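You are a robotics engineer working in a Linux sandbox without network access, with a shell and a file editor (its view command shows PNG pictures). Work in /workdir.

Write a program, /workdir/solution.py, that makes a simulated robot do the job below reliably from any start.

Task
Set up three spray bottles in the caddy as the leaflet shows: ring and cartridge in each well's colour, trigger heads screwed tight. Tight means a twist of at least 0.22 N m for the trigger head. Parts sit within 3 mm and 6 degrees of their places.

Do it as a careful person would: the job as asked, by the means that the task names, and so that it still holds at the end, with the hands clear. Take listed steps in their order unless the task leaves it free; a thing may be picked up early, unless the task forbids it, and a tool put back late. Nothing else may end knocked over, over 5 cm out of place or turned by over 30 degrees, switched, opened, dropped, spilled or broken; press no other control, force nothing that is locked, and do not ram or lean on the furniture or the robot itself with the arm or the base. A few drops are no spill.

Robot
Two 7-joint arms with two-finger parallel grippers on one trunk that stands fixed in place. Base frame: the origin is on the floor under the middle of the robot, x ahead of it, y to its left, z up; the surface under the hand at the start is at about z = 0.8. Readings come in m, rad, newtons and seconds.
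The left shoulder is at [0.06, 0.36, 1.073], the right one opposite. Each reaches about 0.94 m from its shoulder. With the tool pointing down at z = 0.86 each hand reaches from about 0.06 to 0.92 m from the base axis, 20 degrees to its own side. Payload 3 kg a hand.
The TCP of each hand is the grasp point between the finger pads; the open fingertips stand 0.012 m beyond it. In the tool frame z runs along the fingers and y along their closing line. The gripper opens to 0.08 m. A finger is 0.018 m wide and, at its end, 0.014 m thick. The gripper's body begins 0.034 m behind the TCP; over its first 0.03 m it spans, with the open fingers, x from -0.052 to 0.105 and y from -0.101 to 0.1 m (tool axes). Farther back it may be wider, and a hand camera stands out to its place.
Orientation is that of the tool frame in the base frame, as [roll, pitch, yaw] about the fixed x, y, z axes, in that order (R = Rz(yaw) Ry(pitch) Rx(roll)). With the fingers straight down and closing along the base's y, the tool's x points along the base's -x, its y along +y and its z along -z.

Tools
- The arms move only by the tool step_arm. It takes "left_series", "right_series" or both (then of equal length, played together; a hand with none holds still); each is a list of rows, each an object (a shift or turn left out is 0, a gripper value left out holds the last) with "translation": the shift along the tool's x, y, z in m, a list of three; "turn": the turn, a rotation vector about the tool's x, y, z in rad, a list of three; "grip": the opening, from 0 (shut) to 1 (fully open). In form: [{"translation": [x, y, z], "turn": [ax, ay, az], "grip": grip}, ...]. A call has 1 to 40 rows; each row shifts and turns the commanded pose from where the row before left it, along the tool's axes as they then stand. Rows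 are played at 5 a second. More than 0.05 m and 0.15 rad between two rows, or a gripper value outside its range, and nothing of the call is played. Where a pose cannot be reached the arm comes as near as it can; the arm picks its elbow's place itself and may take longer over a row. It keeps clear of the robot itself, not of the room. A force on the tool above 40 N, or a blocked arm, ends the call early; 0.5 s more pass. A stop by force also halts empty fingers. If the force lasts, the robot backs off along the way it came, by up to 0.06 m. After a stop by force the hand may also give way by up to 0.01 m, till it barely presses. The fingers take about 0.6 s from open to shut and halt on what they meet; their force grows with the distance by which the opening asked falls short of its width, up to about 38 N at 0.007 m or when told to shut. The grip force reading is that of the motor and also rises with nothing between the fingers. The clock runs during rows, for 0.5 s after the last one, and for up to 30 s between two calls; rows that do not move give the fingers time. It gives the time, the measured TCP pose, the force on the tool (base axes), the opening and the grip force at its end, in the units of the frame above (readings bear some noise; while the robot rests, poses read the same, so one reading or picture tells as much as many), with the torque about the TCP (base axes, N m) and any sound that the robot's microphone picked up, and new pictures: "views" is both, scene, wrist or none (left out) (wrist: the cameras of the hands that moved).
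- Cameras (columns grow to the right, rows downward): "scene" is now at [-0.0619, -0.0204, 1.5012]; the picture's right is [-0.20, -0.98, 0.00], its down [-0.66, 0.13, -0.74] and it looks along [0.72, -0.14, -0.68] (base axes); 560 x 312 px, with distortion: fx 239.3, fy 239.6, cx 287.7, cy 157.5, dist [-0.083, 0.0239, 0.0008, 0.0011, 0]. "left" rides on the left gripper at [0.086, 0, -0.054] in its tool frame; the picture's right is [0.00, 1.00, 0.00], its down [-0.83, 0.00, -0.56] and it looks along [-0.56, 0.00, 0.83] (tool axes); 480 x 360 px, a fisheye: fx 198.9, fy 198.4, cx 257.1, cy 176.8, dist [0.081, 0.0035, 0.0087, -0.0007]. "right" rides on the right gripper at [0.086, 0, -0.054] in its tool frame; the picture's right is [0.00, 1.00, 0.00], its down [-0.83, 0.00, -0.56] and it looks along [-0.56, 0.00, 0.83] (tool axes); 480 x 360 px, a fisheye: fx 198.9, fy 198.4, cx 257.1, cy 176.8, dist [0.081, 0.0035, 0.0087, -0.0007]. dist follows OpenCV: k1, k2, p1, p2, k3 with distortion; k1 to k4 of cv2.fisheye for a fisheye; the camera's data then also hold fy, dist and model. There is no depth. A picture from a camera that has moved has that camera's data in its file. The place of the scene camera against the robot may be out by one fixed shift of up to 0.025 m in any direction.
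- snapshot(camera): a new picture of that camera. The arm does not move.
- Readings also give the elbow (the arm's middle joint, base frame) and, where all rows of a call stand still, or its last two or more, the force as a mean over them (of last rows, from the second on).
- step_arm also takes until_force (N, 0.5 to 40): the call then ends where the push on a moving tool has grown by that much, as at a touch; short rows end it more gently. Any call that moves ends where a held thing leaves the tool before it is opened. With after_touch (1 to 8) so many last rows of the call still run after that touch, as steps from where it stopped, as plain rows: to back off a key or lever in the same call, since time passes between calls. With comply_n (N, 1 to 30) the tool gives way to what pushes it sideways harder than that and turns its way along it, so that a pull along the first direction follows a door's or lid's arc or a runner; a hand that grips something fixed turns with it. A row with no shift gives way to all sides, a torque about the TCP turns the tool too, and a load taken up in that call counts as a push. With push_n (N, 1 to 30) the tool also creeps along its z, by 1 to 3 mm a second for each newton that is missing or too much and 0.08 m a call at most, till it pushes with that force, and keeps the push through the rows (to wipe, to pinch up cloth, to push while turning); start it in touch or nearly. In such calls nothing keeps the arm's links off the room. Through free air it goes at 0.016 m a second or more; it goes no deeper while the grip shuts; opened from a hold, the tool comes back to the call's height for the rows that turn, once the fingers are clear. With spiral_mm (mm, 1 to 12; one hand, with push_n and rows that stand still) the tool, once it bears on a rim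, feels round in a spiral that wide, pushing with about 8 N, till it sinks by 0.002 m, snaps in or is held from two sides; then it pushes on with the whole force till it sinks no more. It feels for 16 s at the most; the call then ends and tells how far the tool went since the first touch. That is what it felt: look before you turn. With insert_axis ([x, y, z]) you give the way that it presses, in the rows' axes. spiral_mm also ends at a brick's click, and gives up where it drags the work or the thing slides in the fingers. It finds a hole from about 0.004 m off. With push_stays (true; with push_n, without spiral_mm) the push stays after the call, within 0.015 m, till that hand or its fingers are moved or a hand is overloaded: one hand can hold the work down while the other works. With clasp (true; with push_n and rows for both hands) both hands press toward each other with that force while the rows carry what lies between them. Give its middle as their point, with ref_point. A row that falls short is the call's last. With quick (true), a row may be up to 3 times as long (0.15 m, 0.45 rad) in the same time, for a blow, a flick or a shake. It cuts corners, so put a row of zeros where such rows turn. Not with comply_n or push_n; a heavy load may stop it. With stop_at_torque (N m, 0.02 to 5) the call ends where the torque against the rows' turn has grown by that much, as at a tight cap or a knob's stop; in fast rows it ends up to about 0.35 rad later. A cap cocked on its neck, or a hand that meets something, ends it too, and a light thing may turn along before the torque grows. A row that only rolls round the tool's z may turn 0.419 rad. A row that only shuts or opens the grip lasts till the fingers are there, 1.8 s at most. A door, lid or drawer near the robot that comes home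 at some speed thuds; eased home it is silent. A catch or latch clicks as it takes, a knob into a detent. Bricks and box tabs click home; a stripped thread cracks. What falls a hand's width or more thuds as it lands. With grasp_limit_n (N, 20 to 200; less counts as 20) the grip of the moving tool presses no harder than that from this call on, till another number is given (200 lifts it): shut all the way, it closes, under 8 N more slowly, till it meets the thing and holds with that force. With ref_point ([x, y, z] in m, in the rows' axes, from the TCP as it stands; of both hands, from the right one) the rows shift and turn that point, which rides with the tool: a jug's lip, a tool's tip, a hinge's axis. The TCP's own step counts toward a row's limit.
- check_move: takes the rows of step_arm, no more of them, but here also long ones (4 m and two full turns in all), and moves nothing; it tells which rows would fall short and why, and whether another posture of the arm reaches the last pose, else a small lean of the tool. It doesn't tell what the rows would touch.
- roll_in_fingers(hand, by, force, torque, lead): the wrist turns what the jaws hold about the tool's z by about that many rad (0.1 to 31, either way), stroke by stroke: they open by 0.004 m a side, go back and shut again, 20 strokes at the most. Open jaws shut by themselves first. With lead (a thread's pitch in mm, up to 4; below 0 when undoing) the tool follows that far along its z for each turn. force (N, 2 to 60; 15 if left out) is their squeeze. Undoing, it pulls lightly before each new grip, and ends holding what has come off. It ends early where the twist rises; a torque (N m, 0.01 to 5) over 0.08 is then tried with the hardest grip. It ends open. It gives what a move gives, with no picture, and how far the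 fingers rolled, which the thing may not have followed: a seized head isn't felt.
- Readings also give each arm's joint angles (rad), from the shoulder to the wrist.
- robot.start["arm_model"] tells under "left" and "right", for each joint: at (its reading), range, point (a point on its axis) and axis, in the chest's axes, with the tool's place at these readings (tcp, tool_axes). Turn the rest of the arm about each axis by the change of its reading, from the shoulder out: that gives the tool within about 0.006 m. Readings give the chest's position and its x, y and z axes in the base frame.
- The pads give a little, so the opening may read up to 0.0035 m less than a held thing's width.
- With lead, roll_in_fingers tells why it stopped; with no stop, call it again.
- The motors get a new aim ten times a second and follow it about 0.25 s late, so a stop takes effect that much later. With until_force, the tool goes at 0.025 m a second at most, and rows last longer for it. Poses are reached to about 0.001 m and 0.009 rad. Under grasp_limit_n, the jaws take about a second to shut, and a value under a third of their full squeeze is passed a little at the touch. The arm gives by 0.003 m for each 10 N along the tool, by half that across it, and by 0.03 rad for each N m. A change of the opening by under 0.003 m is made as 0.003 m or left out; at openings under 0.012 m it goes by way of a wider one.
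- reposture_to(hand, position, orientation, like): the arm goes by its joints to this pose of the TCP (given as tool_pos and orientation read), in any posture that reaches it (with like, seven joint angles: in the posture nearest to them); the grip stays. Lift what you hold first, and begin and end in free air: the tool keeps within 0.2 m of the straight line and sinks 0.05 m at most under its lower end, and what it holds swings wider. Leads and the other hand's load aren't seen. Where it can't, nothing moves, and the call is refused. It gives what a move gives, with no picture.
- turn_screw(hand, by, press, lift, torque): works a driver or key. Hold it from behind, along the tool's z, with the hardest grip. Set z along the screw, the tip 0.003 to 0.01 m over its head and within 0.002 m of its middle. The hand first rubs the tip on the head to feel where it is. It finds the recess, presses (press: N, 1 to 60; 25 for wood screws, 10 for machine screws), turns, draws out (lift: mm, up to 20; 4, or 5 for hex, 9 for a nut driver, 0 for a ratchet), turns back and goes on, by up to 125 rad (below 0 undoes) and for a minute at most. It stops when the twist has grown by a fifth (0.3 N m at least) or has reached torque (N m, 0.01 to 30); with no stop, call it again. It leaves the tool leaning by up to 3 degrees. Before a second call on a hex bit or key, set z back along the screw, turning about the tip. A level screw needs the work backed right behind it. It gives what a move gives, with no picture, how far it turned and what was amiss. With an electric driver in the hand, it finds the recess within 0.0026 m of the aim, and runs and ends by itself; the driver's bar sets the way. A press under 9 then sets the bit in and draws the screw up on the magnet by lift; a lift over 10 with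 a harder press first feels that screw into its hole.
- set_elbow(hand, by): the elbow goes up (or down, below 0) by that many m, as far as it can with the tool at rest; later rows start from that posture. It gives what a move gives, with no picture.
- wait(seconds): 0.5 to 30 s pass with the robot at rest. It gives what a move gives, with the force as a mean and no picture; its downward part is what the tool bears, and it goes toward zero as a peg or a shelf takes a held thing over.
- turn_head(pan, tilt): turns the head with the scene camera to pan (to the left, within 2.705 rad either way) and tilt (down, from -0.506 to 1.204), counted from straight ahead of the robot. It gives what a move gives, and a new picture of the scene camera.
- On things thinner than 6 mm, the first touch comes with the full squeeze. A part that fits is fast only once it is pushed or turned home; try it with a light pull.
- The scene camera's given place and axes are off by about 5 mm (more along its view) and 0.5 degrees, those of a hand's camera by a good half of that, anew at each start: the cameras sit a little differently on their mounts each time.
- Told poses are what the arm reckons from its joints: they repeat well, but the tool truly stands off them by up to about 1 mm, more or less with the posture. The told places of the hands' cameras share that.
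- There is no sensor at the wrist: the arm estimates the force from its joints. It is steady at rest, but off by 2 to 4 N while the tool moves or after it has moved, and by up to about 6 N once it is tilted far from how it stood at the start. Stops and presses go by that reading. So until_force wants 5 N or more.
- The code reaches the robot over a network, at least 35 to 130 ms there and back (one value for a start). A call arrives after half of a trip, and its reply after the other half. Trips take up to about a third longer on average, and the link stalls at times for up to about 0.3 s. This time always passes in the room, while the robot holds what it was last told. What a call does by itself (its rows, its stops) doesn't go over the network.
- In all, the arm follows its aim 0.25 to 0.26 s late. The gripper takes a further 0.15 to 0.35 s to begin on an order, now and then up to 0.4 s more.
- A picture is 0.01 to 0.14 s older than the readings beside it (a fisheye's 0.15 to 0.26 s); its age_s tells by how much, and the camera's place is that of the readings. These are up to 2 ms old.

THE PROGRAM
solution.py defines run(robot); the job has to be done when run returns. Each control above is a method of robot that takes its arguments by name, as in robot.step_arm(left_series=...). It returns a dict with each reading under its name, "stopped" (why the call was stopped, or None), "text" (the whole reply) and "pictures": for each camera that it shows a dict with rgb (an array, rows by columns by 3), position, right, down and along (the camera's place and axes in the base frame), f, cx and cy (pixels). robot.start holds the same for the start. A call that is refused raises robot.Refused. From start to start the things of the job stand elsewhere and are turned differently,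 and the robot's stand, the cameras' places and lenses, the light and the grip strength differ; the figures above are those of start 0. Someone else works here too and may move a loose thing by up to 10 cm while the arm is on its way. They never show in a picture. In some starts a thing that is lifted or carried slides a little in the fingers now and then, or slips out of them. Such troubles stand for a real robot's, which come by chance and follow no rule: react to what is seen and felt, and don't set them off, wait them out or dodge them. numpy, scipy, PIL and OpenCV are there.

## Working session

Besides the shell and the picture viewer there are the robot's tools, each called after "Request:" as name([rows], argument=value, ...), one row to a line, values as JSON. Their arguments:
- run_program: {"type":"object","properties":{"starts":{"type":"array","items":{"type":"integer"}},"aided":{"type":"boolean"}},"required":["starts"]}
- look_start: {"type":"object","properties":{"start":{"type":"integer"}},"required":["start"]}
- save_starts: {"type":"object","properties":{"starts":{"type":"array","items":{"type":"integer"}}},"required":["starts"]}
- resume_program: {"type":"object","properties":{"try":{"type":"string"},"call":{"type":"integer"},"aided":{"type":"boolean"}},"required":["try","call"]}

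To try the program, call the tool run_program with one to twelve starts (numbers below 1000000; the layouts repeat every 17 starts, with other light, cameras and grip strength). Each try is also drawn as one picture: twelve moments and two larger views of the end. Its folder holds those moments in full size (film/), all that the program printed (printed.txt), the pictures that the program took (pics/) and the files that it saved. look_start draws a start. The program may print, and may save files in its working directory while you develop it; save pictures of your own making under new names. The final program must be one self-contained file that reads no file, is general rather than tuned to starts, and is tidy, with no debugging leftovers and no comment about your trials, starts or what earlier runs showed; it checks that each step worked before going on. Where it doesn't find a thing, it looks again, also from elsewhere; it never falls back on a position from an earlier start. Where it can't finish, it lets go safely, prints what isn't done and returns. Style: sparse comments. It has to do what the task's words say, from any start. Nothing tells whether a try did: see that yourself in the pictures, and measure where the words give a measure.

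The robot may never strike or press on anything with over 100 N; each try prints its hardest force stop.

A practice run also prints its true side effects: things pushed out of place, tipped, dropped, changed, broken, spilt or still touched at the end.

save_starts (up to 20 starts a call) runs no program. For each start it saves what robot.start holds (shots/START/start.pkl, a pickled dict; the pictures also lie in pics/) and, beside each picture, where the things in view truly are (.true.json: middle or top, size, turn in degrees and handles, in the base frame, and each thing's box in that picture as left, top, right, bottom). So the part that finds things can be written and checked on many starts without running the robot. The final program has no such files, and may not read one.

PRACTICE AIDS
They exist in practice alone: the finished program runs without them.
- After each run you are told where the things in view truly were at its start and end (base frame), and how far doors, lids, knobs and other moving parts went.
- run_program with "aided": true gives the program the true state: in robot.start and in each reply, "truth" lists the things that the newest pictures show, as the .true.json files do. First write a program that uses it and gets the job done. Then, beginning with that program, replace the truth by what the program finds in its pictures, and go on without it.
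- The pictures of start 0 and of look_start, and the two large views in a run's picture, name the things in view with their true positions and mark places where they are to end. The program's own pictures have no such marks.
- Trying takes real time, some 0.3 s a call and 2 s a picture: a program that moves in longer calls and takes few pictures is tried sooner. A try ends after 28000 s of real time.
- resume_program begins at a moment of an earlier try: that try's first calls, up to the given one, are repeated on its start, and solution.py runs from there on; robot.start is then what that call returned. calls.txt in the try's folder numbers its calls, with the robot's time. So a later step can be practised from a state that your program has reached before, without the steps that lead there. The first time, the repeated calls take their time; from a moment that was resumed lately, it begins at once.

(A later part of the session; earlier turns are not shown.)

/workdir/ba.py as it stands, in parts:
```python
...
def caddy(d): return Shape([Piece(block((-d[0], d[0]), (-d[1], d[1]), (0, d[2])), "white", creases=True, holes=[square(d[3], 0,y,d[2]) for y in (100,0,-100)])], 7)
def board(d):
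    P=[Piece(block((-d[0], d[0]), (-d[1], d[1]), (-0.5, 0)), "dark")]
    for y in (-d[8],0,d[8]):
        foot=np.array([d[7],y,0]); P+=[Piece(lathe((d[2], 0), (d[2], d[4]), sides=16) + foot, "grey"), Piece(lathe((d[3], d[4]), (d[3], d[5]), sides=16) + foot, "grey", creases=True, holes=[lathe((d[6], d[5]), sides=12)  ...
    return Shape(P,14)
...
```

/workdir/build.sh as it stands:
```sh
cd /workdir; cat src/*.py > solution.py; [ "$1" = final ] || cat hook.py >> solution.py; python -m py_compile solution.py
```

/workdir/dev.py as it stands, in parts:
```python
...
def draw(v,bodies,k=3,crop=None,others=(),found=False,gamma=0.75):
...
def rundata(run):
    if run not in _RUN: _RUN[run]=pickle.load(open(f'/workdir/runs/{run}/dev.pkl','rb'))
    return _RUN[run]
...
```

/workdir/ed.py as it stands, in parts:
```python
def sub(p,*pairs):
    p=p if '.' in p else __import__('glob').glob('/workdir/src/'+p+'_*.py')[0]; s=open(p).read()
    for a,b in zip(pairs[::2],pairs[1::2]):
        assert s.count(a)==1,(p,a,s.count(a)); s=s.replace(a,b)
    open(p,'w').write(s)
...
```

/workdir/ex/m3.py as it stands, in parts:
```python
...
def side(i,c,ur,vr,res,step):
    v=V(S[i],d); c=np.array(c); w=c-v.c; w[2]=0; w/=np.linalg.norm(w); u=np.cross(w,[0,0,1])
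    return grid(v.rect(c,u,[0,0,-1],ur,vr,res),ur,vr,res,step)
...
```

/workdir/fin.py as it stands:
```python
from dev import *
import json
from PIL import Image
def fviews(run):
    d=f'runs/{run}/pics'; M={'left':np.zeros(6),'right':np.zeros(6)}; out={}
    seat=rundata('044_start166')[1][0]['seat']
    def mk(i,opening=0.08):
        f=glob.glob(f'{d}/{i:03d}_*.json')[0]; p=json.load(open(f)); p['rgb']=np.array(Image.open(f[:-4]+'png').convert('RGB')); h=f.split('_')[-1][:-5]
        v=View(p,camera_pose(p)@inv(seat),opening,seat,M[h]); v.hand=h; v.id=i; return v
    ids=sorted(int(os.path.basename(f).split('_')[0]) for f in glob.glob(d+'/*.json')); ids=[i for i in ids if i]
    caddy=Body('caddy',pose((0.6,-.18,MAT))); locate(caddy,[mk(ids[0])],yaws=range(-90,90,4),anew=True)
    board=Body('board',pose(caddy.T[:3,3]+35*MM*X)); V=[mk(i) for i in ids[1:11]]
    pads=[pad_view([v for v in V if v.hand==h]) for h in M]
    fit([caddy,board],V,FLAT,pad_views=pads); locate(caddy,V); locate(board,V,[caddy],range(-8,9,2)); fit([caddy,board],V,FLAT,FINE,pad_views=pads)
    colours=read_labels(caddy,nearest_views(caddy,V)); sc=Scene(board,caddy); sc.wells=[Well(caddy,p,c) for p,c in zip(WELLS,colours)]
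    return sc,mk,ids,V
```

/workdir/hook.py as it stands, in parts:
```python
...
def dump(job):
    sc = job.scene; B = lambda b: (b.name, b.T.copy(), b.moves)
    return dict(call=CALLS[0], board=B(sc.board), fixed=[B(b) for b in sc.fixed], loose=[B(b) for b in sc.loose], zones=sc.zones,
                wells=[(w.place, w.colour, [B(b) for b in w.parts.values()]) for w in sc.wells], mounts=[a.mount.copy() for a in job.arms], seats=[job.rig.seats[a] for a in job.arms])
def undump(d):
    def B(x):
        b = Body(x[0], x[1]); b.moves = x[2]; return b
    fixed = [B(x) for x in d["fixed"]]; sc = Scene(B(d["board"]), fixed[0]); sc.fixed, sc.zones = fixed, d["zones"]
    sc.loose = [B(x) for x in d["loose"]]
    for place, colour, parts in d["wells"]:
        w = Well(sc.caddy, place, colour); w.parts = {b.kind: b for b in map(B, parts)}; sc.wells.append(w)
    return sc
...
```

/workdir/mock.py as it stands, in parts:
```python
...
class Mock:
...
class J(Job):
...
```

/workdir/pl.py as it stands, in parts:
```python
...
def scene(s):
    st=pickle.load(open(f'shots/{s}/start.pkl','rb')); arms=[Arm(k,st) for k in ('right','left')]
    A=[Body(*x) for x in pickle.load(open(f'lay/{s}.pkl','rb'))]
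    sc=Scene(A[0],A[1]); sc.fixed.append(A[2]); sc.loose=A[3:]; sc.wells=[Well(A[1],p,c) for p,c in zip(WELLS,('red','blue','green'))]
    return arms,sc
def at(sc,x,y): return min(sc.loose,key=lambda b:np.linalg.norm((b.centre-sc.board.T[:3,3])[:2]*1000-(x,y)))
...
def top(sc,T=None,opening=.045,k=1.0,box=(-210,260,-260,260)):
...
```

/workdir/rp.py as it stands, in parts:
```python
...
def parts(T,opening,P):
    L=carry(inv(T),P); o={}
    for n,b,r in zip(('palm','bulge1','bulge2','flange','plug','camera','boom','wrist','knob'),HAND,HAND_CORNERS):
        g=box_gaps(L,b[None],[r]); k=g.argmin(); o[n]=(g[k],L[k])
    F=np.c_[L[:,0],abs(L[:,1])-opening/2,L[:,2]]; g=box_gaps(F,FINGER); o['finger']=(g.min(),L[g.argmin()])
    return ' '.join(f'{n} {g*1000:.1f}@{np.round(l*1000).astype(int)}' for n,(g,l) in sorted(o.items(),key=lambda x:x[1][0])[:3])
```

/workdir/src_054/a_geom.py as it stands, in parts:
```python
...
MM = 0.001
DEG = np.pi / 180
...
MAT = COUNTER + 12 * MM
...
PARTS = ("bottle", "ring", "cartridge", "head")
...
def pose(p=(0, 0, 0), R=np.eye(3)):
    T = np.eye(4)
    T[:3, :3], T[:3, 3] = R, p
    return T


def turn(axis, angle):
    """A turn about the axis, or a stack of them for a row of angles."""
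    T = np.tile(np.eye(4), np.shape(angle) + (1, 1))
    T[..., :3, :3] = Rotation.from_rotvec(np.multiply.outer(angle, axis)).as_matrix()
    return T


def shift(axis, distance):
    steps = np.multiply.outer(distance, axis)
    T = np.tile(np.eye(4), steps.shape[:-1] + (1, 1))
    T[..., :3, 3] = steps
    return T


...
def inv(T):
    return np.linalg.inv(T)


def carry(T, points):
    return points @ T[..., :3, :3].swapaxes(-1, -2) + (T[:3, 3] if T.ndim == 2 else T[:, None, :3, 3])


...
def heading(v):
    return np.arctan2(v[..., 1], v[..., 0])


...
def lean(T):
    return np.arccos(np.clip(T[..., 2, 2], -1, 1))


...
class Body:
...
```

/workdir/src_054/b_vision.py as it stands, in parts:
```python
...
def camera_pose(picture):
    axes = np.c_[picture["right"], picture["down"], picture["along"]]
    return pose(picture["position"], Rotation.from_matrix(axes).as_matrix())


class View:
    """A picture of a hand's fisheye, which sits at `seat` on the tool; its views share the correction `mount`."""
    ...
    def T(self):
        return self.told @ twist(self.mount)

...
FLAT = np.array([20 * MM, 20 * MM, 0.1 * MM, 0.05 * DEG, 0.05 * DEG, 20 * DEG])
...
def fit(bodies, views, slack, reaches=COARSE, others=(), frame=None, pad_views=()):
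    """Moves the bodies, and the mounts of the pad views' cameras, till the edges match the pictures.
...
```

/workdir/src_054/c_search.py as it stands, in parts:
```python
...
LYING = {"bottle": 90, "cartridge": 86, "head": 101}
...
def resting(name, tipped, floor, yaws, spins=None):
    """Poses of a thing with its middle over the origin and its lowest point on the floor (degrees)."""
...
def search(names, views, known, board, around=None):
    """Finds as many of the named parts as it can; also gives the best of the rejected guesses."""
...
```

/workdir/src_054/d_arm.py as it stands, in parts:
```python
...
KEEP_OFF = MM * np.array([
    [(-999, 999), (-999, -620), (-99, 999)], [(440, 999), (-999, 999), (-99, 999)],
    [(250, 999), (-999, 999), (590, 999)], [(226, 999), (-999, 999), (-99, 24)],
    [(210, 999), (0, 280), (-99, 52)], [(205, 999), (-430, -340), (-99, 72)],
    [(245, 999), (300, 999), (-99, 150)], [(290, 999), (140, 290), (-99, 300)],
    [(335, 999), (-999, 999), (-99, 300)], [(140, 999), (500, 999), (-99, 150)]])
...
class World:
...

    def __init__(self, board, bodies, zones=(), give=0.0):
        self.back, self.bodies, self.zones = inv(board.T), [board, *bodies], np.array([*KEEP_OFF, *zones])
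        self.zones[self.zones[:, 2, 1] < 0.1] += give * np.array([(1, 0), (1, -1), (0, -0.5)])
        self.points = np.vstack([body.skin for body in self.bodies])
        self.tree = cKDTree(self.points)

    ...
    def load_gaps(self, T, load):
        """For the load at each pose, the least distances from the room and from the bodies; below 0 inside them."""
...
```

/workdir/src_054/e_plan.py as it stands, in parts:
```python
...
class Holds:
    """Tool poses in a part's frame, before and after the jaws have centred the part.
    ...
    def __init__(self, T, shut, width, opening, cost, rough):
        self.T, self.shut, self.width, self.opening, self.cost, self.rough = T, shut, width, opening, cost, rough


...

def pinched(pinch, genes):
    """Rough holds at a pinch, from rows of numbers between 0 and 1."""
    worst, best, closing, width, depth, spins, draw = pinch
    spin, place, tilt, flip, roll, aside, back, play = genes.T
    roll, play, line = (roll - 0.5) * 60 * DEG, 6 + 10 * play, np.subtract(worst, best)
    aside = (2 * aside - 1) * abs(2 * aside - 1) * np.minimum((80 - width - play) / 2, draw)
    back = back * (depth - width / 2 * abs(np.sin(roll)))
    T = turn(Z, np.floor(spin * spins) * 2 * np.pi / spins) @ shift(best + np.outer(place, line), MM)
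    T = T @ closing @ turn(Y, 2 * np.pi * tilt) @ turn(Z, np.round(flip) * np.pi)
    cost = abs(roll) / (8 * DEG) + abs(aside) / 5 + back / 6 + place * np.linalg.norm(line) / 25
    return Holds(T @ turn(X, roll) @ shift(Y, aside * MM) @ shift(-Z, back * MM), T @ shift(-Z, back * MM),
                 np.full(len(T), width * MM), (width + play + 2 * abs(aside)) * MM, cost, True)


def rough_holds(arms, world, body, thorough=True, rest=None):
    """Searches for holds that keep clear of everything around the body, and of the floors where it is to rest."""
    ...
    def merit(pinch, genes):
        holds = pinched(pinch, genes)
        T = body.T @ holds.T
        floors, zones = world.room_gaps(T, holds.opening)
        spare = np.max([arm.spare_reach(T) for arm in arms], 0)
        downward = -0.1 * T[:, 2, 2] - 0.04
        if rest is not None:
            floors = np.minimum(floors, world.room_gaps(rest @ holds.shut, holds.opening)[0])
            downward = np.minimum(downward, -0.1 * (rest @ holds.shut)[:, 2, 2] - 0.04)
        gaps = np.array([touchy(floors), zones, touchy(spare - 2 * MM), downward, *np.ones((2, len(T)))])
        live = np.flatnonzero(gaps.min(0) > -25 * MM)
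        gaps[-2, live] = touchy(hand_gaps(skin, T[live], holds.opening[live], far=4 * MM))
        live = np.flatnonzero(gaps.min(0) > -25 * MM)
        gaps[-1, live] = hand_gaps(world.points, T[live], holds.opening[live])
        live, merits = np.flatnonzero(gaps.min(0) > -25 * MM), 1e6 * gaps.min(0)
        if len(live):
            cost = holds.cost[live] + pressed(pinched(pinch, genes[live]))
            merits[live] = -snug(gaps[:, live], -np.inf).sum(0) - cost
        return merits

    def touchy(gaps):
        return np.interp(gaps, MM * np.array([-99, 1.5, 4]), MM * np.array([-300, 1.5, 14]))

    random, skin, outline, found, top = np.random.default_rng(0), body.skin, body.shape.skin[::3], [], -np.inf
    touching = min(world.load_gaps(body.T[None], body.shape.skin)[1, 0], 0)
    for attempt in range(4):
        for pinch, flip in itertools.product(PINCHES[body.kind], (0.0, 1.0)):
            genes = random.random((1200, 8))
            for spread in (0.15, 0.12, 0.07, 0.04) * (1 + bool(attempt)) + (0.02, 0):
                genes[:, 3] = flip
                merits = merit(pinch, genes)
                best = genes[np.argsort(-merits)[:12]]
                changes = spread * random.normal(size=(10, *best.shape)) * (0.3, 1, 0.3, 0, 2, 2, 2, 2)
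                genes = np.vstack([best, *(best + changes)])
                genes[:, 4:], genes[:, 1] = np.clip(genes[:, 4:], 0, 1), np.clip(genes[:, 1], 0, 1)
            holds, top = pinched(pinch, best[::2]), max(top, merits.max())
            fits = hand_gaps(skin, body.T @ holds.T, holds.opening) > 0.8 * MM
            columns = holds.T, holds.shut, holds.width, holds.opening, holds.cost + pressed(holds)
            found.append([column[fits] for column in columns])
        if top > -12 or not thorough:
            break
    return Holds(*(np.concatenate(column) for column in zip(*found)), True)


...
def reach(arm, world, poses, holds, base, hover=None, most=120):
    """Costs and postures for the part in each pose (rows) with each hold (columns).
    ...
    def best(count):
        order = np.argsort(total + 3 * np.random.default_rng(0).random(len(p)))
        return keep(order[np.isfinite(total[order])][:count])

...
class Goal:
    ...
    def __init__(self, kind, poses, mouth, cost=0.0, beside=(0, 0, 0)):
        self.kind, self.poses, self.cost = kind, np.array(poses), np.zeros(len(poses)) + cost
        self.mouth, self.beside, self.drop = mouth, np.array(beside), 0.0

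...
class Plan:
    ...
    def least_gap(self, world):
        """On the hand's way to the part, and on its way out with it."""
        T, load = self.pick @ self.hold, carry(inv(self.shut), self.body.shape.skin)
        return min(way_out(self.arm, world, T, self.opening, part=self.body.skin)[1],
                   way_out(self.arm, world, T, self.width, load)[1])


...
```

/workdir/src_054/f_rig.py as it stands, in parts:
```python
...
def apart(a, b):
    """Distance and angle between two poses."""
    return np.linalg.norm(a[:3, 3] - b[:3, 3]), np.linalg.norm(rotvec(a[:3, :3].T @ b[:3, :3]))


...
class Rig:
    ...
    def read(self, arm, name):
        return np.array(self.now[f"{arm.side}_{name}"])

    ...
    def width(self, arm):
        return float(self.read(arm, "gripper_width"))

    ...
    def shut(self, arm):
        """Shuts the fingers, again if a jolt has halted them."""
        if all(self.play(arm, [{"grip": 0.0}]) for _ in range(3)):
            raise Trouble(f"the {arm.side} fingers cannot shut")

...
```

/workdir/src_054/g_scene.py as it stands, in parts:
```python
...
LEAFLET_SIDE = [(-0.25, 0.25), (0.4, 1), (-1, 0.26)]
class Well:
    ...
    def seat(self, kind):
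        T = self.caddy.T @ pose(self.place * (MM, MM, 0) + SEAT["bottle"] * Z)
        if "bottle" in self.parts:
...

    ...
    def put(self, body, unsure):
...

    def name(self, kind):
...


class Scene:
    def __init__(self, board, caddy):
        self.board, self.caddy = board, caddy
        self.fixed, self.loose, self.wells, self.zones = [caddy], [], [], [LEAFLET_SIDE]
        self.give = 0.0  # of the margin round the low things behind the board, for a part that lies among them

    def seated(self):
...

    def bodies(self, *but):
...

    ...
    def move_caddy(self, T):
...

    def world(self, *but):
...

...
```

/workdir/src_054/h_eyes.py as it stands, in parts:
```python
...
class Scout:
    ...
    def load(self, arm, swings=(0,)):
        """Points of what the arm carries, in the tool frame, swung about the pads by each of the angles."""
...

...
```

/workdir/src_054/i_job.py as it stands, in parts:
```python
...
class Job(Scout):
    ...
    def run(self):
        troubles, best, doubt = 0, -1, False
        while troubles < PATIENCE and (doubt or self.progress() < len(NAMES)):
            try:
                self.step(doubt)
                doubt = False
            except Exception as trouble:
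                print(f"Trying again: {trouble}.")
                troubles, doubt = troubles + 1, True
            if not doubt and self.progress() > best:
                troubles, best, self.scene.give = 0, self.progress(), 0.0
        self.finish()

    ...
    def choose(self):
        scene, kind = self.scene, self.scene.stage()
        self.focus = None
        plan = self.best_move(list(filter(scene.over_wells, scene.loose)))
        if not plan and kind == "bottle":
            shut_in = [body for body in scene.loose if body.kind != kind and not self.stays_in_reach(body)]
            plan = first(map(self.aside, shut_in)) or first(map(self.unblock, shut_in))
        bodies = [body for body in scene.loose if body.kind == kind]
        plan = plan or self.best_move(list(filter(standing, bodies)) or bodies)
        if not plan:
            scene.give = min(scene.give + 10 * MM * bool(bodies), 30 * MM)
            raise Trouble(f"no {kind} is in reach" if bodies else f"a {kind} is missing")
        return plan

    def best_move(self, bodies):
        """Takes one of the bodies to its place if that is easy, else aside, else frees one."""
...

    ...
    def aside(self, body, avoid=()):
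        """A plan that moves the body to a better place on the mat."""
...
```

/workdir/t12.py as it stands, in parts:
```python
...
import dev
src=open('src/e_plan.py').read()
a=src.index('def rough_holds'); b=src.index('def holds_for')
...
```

View /workdir/runs/056_start271/film.png

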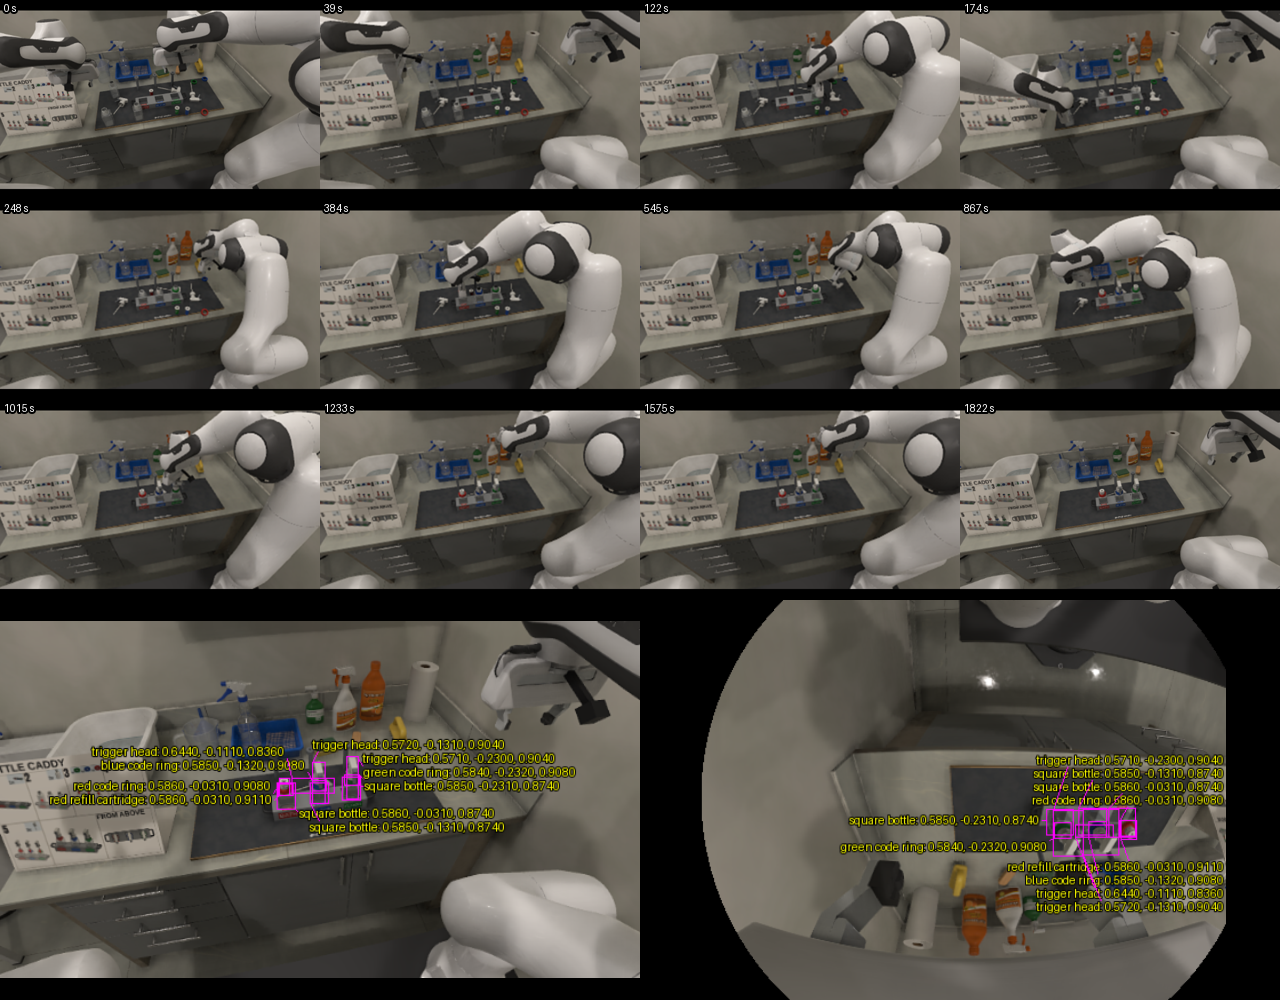

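```bash
cd /workdir; cat > t93.py <<'E'
from fin import *
from pl import top
run='056_start271'
sc,mk,ids,V=fviews(run)
for w in sc.wells:
    for k in PARTS:
        if k=='head' and w.colour=='red': continue
        w.put(Body(w.name(k),w.seat(k)),False)
R=[mk(i) for i in (825,828,832,835,838,844,847,852,855,858)]
c=sc.caddy.at(sc.caddy.T.copy()); fit([c],R,FLAT); print((c.T-sc.caddy.T)[:3,3]*1000); sc.move_caddy(c.T)
found,rej=search(['head'],R,[sc.board]+sc.bodies(),sc.board,None)
print([(round(b.score,2),np.round(b.centre,3).tolist(),np.round(b.T[:3,0],2).tolist(),np.round(b.T[:3,2],2)) for b in found])
sc.loose=found
B=lambda b:(b.name,b.T.copy(),0)
pickle.dump(dict(board=B(sc.board),fixed=[B(b) for b in sc.fixed],loose=[B(b) for b in sc.loose],zones=[],wells=[(w.place,w.colour,[B(b) for b in w.parts.values()]) for w in sc.wells]),open('s271.pkl','wb'))
a=top(sc,k=1.3,box=(-130,170,-200,200))[...,::-1]
ims=[draw(v,found,k=3,crop=(found[0].centre,65),others=sc.seated()+[sc.caddy])[...,::-1] for v in R[2:4]+R[8:9]]
cv2.imwrite('v/a.png',np.hstack([a]+ims))
E
python t93.py
```

```text
[ 0.2403 -1.2189 -0.0925]
[(np.float64(0.81), [0.645, -0.111, 0.836], [-0.91, -0.42, 0.02], array([ 0.41, -0.89, -0.19]))]
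```

View /workdir/v/a.png

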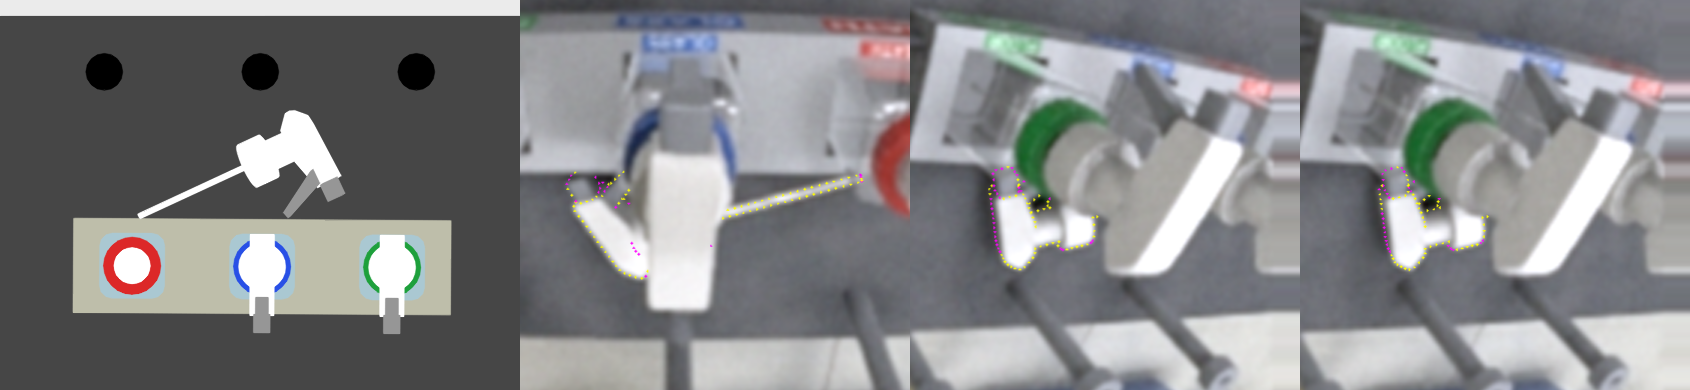

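```bash
cd /workdir; grep -n "give" src/*.py | grep -v "given\|gives"; cat > e91.py <<'E'
from ed import *
sub('d','''    def __init__(self, board, bodies, zones=(), give=0.0):
        self.back, self.bodies, self.zones = inv(board.T), [board, *bodies], np.array([*KEEP_OFF, *zones])
        self.zones[self.zones[:, 2, 1] < 0.1] += give * np.array([(1, 0), (1, -1), (0, -0.5)])
''','''    def __init__(self, board, bodies, zones=(), daring=0.0):
        self.back, self.bodies, self.zones = inv(board.T), [board, *bodies], np.array([*KEEP_OFF, *zones])
        self.zones[self.zones[:, 2, 1] < 0.1] += daring * MM * np.array([(30, 0), (30, -30), (0, -15)])
        self.askew = min(2 * daring, 1) * 45 * DEG
''')
sub('g','''        self.give = 0.0  # of the margin round the low things behind the board, for a part that lies among them''',
'''        self.daring = 0.0  # up to 1, for a part that is hard to get: less margin round low things, and holds askew''')
s=open('src/g_scene.py').read().replace('self.give','self.daring'); open('src/g_scene.py','w').write(s)
sub('i','self.scene.give = 0','self.scene.daring = 0')
sub('i','scene.give = min(scene.give + 10 * MM * bool(bodies), 30 * MM)','scene.daring = min(scene.daring + bool(bodies) / 3, 1)')
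sub('e','''def pinched(pinch, genes):
    """Rough holds at a pinch, from rows of numbers between 0 and 1."""''','''def pinched(pinch, genes, askew):
    """Rough holds at a pinch, from rows of numbers between 0 and 1; the closing jaws may turn the part by askew."""''')
sub('e','''    spin, place, tilt, flip, roll, aside, back, play = genes.T
    roll, play, line = (roll - 0.5) * 60 * DEG, 6 + 10 * play, np.subtract(worst, best)
''','''    spin, place, tilt, flip, roll, aside, back, play, skew = genes.T
    roll, skew, line = (roll - 0.5) * 60 * DEG, (2 * skew - 1) * askew, np.subtract(worst, best)
    play = np.minimum(6 + 10 * play + 18 * abs(np.tan(skew)), 80 - width)
''')
sub('e','''    cost = abs(roll) / (8 * DEG) + abs(aside) / 5 + back / 6 + place * np.linalg.norm(line) / 25
    return Holds(T @ turn(X, roll) @ shift(Y, aside * MM) @ shift(-Z, back * MM), T @ shift(-Z, back * MM),
                 np.full(len(T), width * MM), (width + play + 2 * abs(aside)) * MM, cost, True)''',
'''    cost = (abs(roll) + abs(skew)) / (8 * DEG) + abs(aside) / 5 + back / 6 + place * np.linalg.norm(line) / 25
    opened = T @ turn(Z, skew) @ turn(X, roll) @ shift(Y, aside * MM) @ shift(-Z, back * MM)
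    return Holds(opened, T @ shift(-Z, back * MM), np.full(len(T), width * MM), (width + play + 2 * abs(aside)) * MM,
                 cost, True)''')
s=open('src/e_plan.py').read()
for a,b in (('pinched(pinch, genes)\n','pinched(pinch, genes, world.askew)\n'),('pinched(pinch, genes[live])','pinched(pinch, genes[live], world.askew)'),('pinched(pinch, best[::2])','pinched(pinch, best[::2], world.askew)'),('(1200, 8)','(1200, 9)'),('(0.3, 1, 0.3, 0, 2, 2, 2, 2)','(0.3, 1, 0.3, 0, 2, 2, 2, 2, 1)')):
    assert s.count(a)==1,a; s=s.replace(a,b)
open('src/e_plan.py','w').write(s)
E
python e91.py; cat > t94.py <<'E'
from mock import *
def job(d):
    r=Mock(pickle.load(open('shots/16/start.pkl','rb'))); j=r.job=J(r); j.scene=undump(pickle.load(open('s271.pkl','rb'))); j.scene.daring=d; return j
def say(p,w):
    if not p: return 'none'
    M=p.pick@p.hold@inv(p.shut); T=p.pick@p.hold
    return f'{p.arm.side[0]} c{p.cost:.0f} w{p.width*1000:.0f} o{p.opening*1000:.0f} turn {apart(M,p.pick)[1]/DEG:.0f} gap {p.least_gap(w)*1000:.1f} tilt {180-lean(T)/DEG:.0f}'
if __name__=='__main__':
  for d in map(float,sys.argv[1:]):
    j=job(d); b=j.scene.loose[0]; w=j.scene.world(b); t=time.time()
    h=rough_holds(j.arms,w,b); c=np.min([reach(a,w,b.T[None],h,h.cost)[0][0] for a in j.arms],0); o=np.argsort(c)[:4]
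    print(d,[(round(c[i],1),round(h.width[i]*1000),round(apart(h.T[i],h.shut[i])[1]/DEG)) for i in o],f'{time.time()-t:.0f}s',flush=True)
    t=time.time(); print(d,say(j.aside(b),w),f'{time.time()-t:.0f}s',flush=True)
E
(python t94.py 0 > a.out 2>&1 &); python t94.py 0.334 1; cat a.out
```

```text
src/d_arm.py:137:    def __init__(self, board, bodies, zones=(), give=0.0):
src/d_arm.py:139:        self.zones[self.zones[:, 2, 1] < 0.1] += give * np.array([(1, 0), (1, -1), (0, -0.5)])
src/g_scene.py:42:        self.give = 0.0  # of the margin round the low things behind the board, for a part that lies among them
src/g_scene.py:69:        return World(self.board, self.bodies(*but), self.zones, self.give)
src/g_scene.py:78:        return World(self.board, self.fixed + filled + waiting, self.zones, self.give)
src/i_job.py:45:                troubles, best, self.scene.give = 0, self.progress(), 0.0
src/i_job.py:120:            scene.give = min(scene.give + 10 * MM * bool(bodies), 30 * MM)
0.334 [(np.float64(14.1), 59, 29), (np.float64(14.6), 59, 27), (np.float64(15.4), 59, 27), (np.float64(16.2), 59, 28)] 23s
0.334 r c21 w59 o80 turn 29 gap 2.5 tilt 12 25s
1.0 [(np.float64(14.3), 59, 26), (np.float64(15.3), 4, 35), (np.float64(15.5), 4, 53), (np.float64(16.0), 4, 51)] 9s
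1.0 r c21 w59 o80 turn 26 gap 2.5 tilt 12 11s
0.0 [(np.float64(24.6), 4, 28), (np.float64(25.0), 4, 27), (np.float64(25.3), 4, 30), (np.float64(30.5), 4, 27)] 23s
0.0 none 28s
```

```bash
cd /workdir; cat > t95.py <<'E'
from t94 import *
rng=np.random.default_rng(int(sys.argv[1])); n=0
while n<12:
    j=job(0); sc=j.scene; b=sc.loose[0]
    T=rng.choice(resting('head',LYING['head'],MAT,range(0,360,5)))
    b.T=T; tgt=carry(sc.board.T,np.array([[rng.uniform(.0,.19),rng.uniform(-.15,.15),0]]))[0]; b.T=pose((tgt-b.centre)*(1,1,0))@T
    w=sc.world(b)
    if w.load_gaps(b.T[None],b.shape.skin)[1,0]<0: continue
    n+=1; o=f'{np.round((b.centre-sc.board.T[:3,3])[:2]*1000)} {heading(b.T[:3,2])/DEG:.0f}'
    for d in (0,1/3,1):
        sc.daring=d; t=time.time(); p=j.best_move([b]); o+=f' | {d:.1f}: {say(p,sc.world(b))} {time.time()-t:.0f}s'
        if p and p.cost<40: break
    print(o,flush=True)
E
(timeout 900 python t95.py 1 > a.out 2>&1 &); (timeout 900 python t95.py 2 > b.out 2>&1 &); sed -n '/^def run(robot)/,$p' hook.py; sed -n '/def survey/,/def views_around/p' src/h_eyes.py; awk '$2>985 && $2<1075' runs/056_start271/calls.txt | tr '\n' ';'
```

```text
def run(robot):
    spy = Spy(robot)
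    if robot.start["clock"] > 1:
        import glob
        name, call = open("/workdir/resume.txt").read().split(); start = pickle.load(open(f"/workdir/runs/{name}/start.pkl", "rb"))
        spy.start = start; job = JOB[0] = Job(spy); job.rig.now = robot.start; CALLS[0] = int(call)
        d = [d for d in pickle.load(open(f"/workdir/runs/{name}/dev.pkl", "rb"))[0] if d["call"] == int(call)][0]
        job.scene = undump(d)
        for arm, m, k in zip(job.arms, d["mounts"], d["seats"]): arm.mount[:] = m; job.rig.seats[arm] = k
    else:
        start = {k: v for k, v in robot.start.items() if k != "pictures"}; start["pictures"] = {h: {k: v for k, v in p.items() if k != "rgb"} for h, p in robot.start["pictures"].items()}; job = JOB[0] = Job(spy)
    pickle.dump(start, open("start.pkl", "wb"))
    try: job.run(); log("END")
    except Exception: log(traceback.format_exc()); print(traceback.format_exc()[-600:])
    finally: pickle.dump((STATES, SHOTS), open("dev.pkl", "wb"))
    def survey(self):
        """Finds the caddy, the board, the leaflet and the parts, and corrects the cameras' mounts."""
        caddy = self.find_caddy()
        board = Body("board", pose(caddy.T[:3, 3] + 35 * MM * X))
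        scene = self.scene = Scene(board, caddy)
        views = self.views_all_over()
        pads = [pad_view(own) for arm in self.arms if (own := [view for view in views if view.mount is arm.mount])]
        for view in pads:
            align_on_pads(view)
        fit([caddy, board], views, FLAT, pad_views=pads)
        if not (locate(caddy, views) and locate(board, views, [caddy], range(-8, 9, 2))):
            raise Trouble("the caddy and its board are not seen well enough")
        fit([caddy, board], views, FLAT, FINE, pad_views=pads)
        for view in views:
            view.mask()
        colours = read_labels(caddy, nearest_views(caddy, views))
        if not colours:
            raise Trouble("the labels of the wells cannot be read")
        scene.wells = [Well(caddy, place, colour) for place, colour in zip(WELLS, colours)]
        leaflet = locate_leaflet(board, [view for view in views if view.mount is self.arms[1].mount])
        if leaflet.score > 0.45:
            scene.fixed, scene.zones = [caddy, leaflet], []
        self.find_parts(views)

    def find_parts(self, views, around=None):
        """Searches the views for the missing parts, and takes a closer look at doubtful places."""
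        def sift(near):
            found, guesses = search(scene.missing(), views, [scene.board] + scene.bodies(), scene.board, near)
            scene.loose += found
            return guesses

        def doubtful(guesses):
            visited = []
            for guess in guesses:
                if (len(visited) < 4 and guess.name in scene.missing()
                        and all(np.linalg.norm(guess.centre - point) > 0.1 for point in visited)):
                    visited.append(guess.centre)
                    yield guess.centre
            if scene.missing():
                yield scene.caddy.centre

        scene = self.scene
        rejected = sift(around) if scene.missing() else []
        for place in scene.free_posts() if scene.stage() == "head" else ():
            scene.loose += self.upright_head(place, views)
        for point in doubtful(rejected) if around is None else ():
            views = views + self.views_around(point)
            sift(point)

    def review(self, around=None):
        """Looks again around a point, or all over, and brings the scene up to date."""
        scene = self.scene
        views = self.views_all_over() if around is None else self.views_around(around)

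        def in_sight(body, reach):
            return nearest_views(body, views) and (around is None or np.linalg.norm((body.centre - around)[:2]) < reach)

        caddy, board = scene.caddy.at(scene.caddy.T), scene.board.at(scene.board.T)
        if in_sight(caddy, 0.25):
            if not locate(caddy, views, scene.bodies(scene.caddy)):
                raise Trouble("the caddy is not to be seen")
            scene.move_caddy(caddy.T)
        if locate(board, views, scene.bodies(), ()):
            scene.board.T = board.T
        for body in [body for body in scene.loose if in_sight(body, 0.17)]:
            settle(body, views, [scene.board] + scene.bodies(body))
            polish(body, views, [scene.board] + scene.bodies(body))
            if body.score < body.shape.enough:
                scene.loose.remove(body)
        for well in scene.wells:
            if in_sight(Body("bottle", well.seat("bottle")), 0.17):
                self.check_well(well, views)
        self.find_parts(views, around)

    def follow_caddy(self, arm):
        """Finds the caddy again with the hand that holds a part."""
        caddy, views = self.scene.caddy.at(self.scene.caddy.T), [self.rig.look(arm)]
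        for yaw in (0, 180, 90, None):
            if locate(caddy, views, self.scene.bodies(self.scene.caddy)):
                self.scene.move_caddy(caddy.T)
                return
            if yaw is not None:
                views += self.view_from([arm], caddy.T[:3, 3] + 0.34 * Z, yaw * DEG)

    def upright_head(self, place, views):
        """A missing head that the views show upright at the place, in a list of one or none."""
        if "head" not in self.scene.missing():
            return []
        others = [self.scene.board] + self.scene.bodies()
        guesses = [Body("head", T) for T in likely_spins(Body("head", place), views, others)]
        for guess in guesses:
            settle(guess, views, others)
        head = max(guesses, key=lambda guess: guess.score)
        shown = head.score > 0.4 and in_view(head, nearest_views(head, views), others) > 1.5
        return [head] if shown and standing(head) and apart(head.T, place)[0] < 25 * MM else []

    def sighted(self, body, views, slack, whole=None):
        """A copy of the body, which may be part of a whole, fitted to the views from where it was."""
        others = [other for other in [self.scene.board] + self.scene.bodies() if other not in (body, whole)]
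        others += [held.at(views[0].tool @ self.grip) for held in self.held()]
        seen = body.at(body.T)
        fit([seen], views, slack, COARSE, others)
        seen.score = support(seen, views, others)
        return seen

    def track(self, body, views, slack=FLAT, share=1.0):
        """The body's corrected pose, or None if the views do not show it. A head may prove to face the other way."""
        seen = self.sighted(body, views, slack)
        for _ in range(2 if body.kind == "head" else 0):
            turned = self.sighted(body.at(seen.T @ turn(Z, np.pi)), views, slack, body)
            if turned.score < seen.score + 0.08:
                break
            seen = turned
        return seen.T if seen.score > share * body.shape.enough else None

    def sits(self, body, views):
        """Whether the views show the part on its seat."""
        def tones(view, tone, *profile):
            uv = view.project(carry(body.T, MM * lathe(*profile)))[:, None]
            return sample(view.tones[..., :4], uv)[:, 0, CHANNEL[tone]] * sample(view.valid, uv)[:, 0]

        if body.kind == "ring":
            return any(np.percentile(tones(view, body.name.split()[0], (19.5, 10)), 70) > 0.25 for view in views)
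        if body.kind == "cartridge":  # a dark hole in a light flange
            return any(tones(view, "white", (0, 47), (1.5, 47), (3, 47)).min()
                       < 0.55 * np.percentile(tones(view, "white", (9.5, 48.8)), 20) for view in views)
        T = self.track(body, views, SEATED if body.kind == "bottle" else FLAT, 0.8) if views else None
        return T is not None and apart(T, body.T)[0] < 4 * MM

    def check_well(self, well, views):
        """Takes the well's top part off the record if it is not there, and puts a missing one on it that is."""
        if "head" in well.parts and well.unsure:
            del well.parts["head"]
            well.unsure = False
        if self.scene.stage() == "head" and "head" not in well.parts:
            for head in self.upright_head(shift(Z, THREAD_TRAVEL) @ well.seat("head"), views):
                well.put(head, True)
        if "head" in well.parts:
            return
        if well.top and not self.sits(well.top, nearest_views(well.top, views)):
            del well.parts[well.top.kind]
            well.unsure = False
        kind = PARTS[len(well.parts)]
        body = Body(well.name(kind), well.seat(kind))
        if kind != "head" and body.name in self.scene.missing() and self.sits(body, nearest_views(body, views)):
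            well.put(body, True)
464 986.2 s step_arm;465 991.8 s step_arm;466 993.0 s step_arm;467 996.7 s step_arm;468 1001.9 s step_arm;469 1003.1 s step_arm;470 1006.8 s step_arm;471 1012.0 s step_arm;472 1013.2 s step_arm;473 1015.0 s step_arm;474 1019.4 s step_arm;475 1020.6 s step_arm;476 1021.8 s step_arm;477 1023.5 s step_arm;478 1026.9 s step_arm;479 1028.0 s wait;480 1028.0 s snapshot;481 1058.9 s reposture_to;482 1061.9 s reposture_to;483 1063.0 s step_arm;484 1064.1 s wait;485 1064.2 s snapshot;486 1066.6 s reposture_to;487 1067.7 s wait;488 1067.7 s snapshot;489 1069.9 s reposture_to;490 1072.0 s reposture_to;491 1073.0 s wait;492 1073.1 s snapshot;
```

Request:
save_starts(starts=[271])

```text
shots/271: start.pkl, pics/000_scene.true.json, pics/000_right.true.json, pics/000_left.true.json
```

```bash
cd /workdir; cat > t96.py <<'E'
from fin import *
run='056_start271'
sc,mk,ids,V=fviews(run)
d=pickle.load(open('s271.pkl','rb')); seat=rundata('044_start166')[1][0]['seat']
d.update(call=480,zones=[LEAFLET_SIDE],mounts=[next(v.mount for v in V if v.hand==h).copy() for h in ('right','left')],seats=[seat,seat])
os.makedirs('runs/x271',exist_ok=True); pickle.dump(([d],[]),open('runs/x271/dev.pkl','wb'))
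st=pickle.load(open('shots/271/start.pkl','rb')); pickle.dump(st,open('runs/x271/start.pkl','wb')); open('resume.txt','w').write('x271 480')
print(d['mounts'], [abs(inv(pose(st[h+'_tool_pos'],Rotation.from_euler('xyz',st[h+'_orientation']).as_matrix()))@camera_pose(st['pictures'][h])-seat).max() for h in ('right','left')])
E
python t96.py; sh build.sh; sleep 420; cat a.out b.out
```

```text
[array([-0.0006, -0.0038, -0.0048, -0.0084,  0.005 , -0.0005]), array([-0.0012,  0.0015,  0.0009,  0.0115,  0.0121, -0.0042])] [np.float64(0.002696878480743394), np.float64(0.0024829525905292445)]
[ 181. -107.] -20 | 0.0: r c8 w4 o15 turn 1 gap 2.5 tilt 3 4s
[180. -56.] 5 | 0.0: r c12 w36 o45 turn 0 gap 2.5 tilt 4 2s
[157. -27.] -95 | 0.0: r c10 w12 o19 turn 0 gap 4.3 tilt 12 4s
[150. -59.] 180 | 0.0: r c8 w4 o19 turn 0 gap 4.3 tilt 14 5s
[148.  34.] 10 | 0.0: l c18 w4 o13 turn 1 gap 2.5 tilt 19 8s
[  87. -131.] -60 | 0.0: r c9 w59 o68 turn 0 gap 4.3 tilt 16 5s
[162.  28.] -35 | 0.0: r c19 w4 o17 turn 24 gap 2.5 tilt 6 5s
[ 49. 102.] 100 | 0.0: r c10 w59 o69 turn 2 gap 3.9 tilt 10 7s
[152. -93.] 130 | 0.0: r c9 w4 o20 turn 1 gap 4.4 tilt 25 5s
[162. 108.] -15 | 0.0: none 6s | 0.3: r c42 w4 o21 turn 30 gap -0.5 tilt 27 7s | 1.0: l c16 w36 o68 turn 11 gap 2.5 tilt 15 3s
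[167.  -8.] 55 | 0.0: r c25 w4 o15 turn 15 gap 0.6 tilt 2 4s
[137. 101.] -165 | 0.0: r c12 w4 o23 turn 5 gap 2.5 tilt 5 9s
[127. -23.] 40 | 0.0: r c17 w4 o25 turn 9 gap 3.6 tilt 2 4s
[184.  55.] 155 | 0.0: r c10 w4 o13 turn 3 gap 2.5 tilt 7 4s
[ 74. -94.] 95 | 0.0: r c11 w4 o20 turn 0 gap 4.3 tilt 16 6s
[168.  54.] -35 | 0.0: l c19 w4 o21 turn 30 gap 2.5 tilt 8 4s
[98. 28.] -35 | 0.0: r c33 w4 o14 turn 1 gap -1.0 tilt 26 27s
[164. -19.] -70 | 0.0: r c15 w36 o45 turn 0 gap 3.5 tilt 6 2s
[93. 36.] -125 | 0.0: l c18 w4 o22 turn 8 gap 3.5 tilt 17 6s
[178.  75.] 90 | 0.0: l c21 w59 o78 turn 9 gap 2.5 tilt 21 7s
[109.  35.] 0 | 0.0: r c9 w4 o15 turn 1 gap 2.5 tilt 25 4s
[183. -82.] 135 | 0.0: r c8 w4 o12 turn 1 gap 4.5 tilt 26 4s
[ 56. 128.] 65 | 0.0: r c9 w59 o74 turn 1 gap 4.1 tilt 10 5s
[ 149. -146.] 30 | 0.0: r c9 w36 o42 turn 1 gap 2.5 tilt 13 3s
```

```bash
cd /workdir; python - <<'E'
s=open('fin.py').read()
s=s.replace("def fviews(run):","def fviews(run,seats=None):").replace("v=View(p,camera_pose(p)@inv(seat),opening,seat,M[h])","k=seats[h] if seats else seat; v=View(p,camera_pose(p)@inv(k),opening,k,M[h])")
open('fin.py','w').write(s)
E
cat > t96.py <<'E'
from fin import *
run='056_start271'; st=pickle.load(open('shots/271/start.pkl','rb'))
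seats={h:inv(pose(st[h+'_tool_pos'],Rotation.from_euler('xyz',st[h+'_orientation']).as_matrix()))@camera_pose(st['pictures'][h]) for h in ('right','left')}
sc,mk,ids,V=fviews(run,seats)
for w in sc.wells:
    for k in PARTS:
        if not(k=='head' and w.colour=='red'): w.put(Body(w.name(k),w.seat(k)),False)
R=[mk(i) for i in (825,828,832,835,838,844,847,852,855,858)]
c=sc.caddy.at(sc.caddy.T.copy()); fit([c],R,FLAT); sc.move_caddy(c.T)
sc.loose,rej=search(['head'],R,[sc.board]+sc.bodies(),sc.board,None); print([b.centre for b in sc.loose])
B=lambda b:(b.name,b.T.copy(),0)
d=dict(board=B(sc.board),fixed=[B(b) for b in sc.fixed],loose=[B(b) for b in sc.loose],wells=[(w.place,w.colour,[B(b) for b in w.parts.values()]) for w in sc.wells])
d.update(call=480,zones=[LEAFLET_SIDE],mounts=[next(v.mount for v in V if v.hand==h).copy() for h in ('right','left')],seats=[seats['right'],seats['left']])
pickle.dump(([d],[]),open('runs/x271/dev.pkl','wb')); print(d['mounts'])
E
python t96.py; sh build.sh
```

```text
[array([ 0.6447, -0.1111,  0.8364])]
[array([-0.0019, -0.0031, -0.0048, -0.0067,  0.0077,  0.0004]), array([ 0.    ,  0.0015,  0.0037,  0.0107,  0.0095, -0.0024])]
```

Request:
resume_program(try="056_start271", call=480)

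```text
start 271: the program ran to its end; ended at 1488 s after 199 calls; force stops 0; side effects: none; picture: runs/058_start271/film.png
truly, at the start (base frame, m): square bottle middle [0.495, 0.008, 0.87], turned 96.0 degrees; red code ring middle [0.451, -0.38, 0.815], turned -73.0 degrees; red refill cartridge middle [0.66, -0.091, 0.836], turned -175.0 degrees; square bottle middle [0.714, 0.146, 0.87], turned 108.0 degrees; blue code ring middle [0.753, -0.506, 0.818], turned 120.0 degrees; blue refill cartridge middle [0.465, -0.273, 0.836], turned 122.0 degrees; square bottle middle [0.491, 0.176, 0.87], turned 7.0 degrees; green code ring middle [0.734, -0.413, 0.818], turned 163.0 degrees; green refill cartridge middle [0.482, -0.216, 0.836], turned -149.0 degrees; trigger head middle [0.683, -0.216, 0.836], turned -110.0 degrees; trigger head middle [0.591, 0.125, 0.836], turned -28.0 degrees; trigger head middle [0.62, -0.371, 0.836], turned 166.0 degrees; bottle caddy middle [0.585, -0.13, 0.833], turned -90.0 degrees; bottle caddy board middle [0.62, -0.13, 0.863], turned -90.0 degrees; bottle caddy leaflet middle [0.604, 0.539, 0.933], turned -93.0 degrees
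truly, at the end (base frame, m): square bottle middle [0.578, -0.231, 0.874], turned 89.0 degrees; red code ring middle [0.568, -0.031, 0.908], turned -151.0 degrees; red refill cartridge middle [0.568, -0.031, 0.911], turned 97.0 degrees; square bottle middle [0.568, -0.031, 0.874], turned 88.0 degrees; blue code ring middle [0.573, -0.131, 0.908], turned -170.0 degrees; square bottle middle [0.573, -0.13, 0.874], turned 2.0 degrees; green code ring middle [0.579, -0.231, 0.908], turned -114.0 degrees; green refill cartridge middle [0.579, -0.231, 0.911], turned -178.0 degrees; trigger head middle [0.555, -0.031, 0.904], turned -88.0 degrees; trigger head middle [0.565, -0.231, 0.904], turned -91.0 degrees; trigger head middle [0.56, -0.131, 0.904], turned -85.0 degrees
truly, parts that move: blue trigger turns from 0 (shut) to 30 (open) degrees: -0 at the start, -0 to -0 on the way, -0 at the end; left double base unit door turns from 0 (shut) to 108 (open) degrees: 0 at the start, 0 to 0 on the way, 0 at the end; top drawer slides from 0 (shut) to 475 (open) mm: 0 at the start, 0 to 0 on the way, 0 at the end; right double base unit door turns from 0 (shut) to 108 (open) degrees: 0 at the start, 0 to 0 on the way, 0 at the end; kitchen cleaner trigger turns from 0 (shut) to 20 (open) degrees: -0 at the start, -0 to -0 on the way, -0 at the end; blue nozzle turns from 0 (shut) to 90 (open) degrees: 0 at the start, 0 to 0 on the way, 0 at the end
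Trying again: no head is in reach.
Trying again: no head is in reach.
Trying again: the fingers missed the head.
All three bottles are set up.
```

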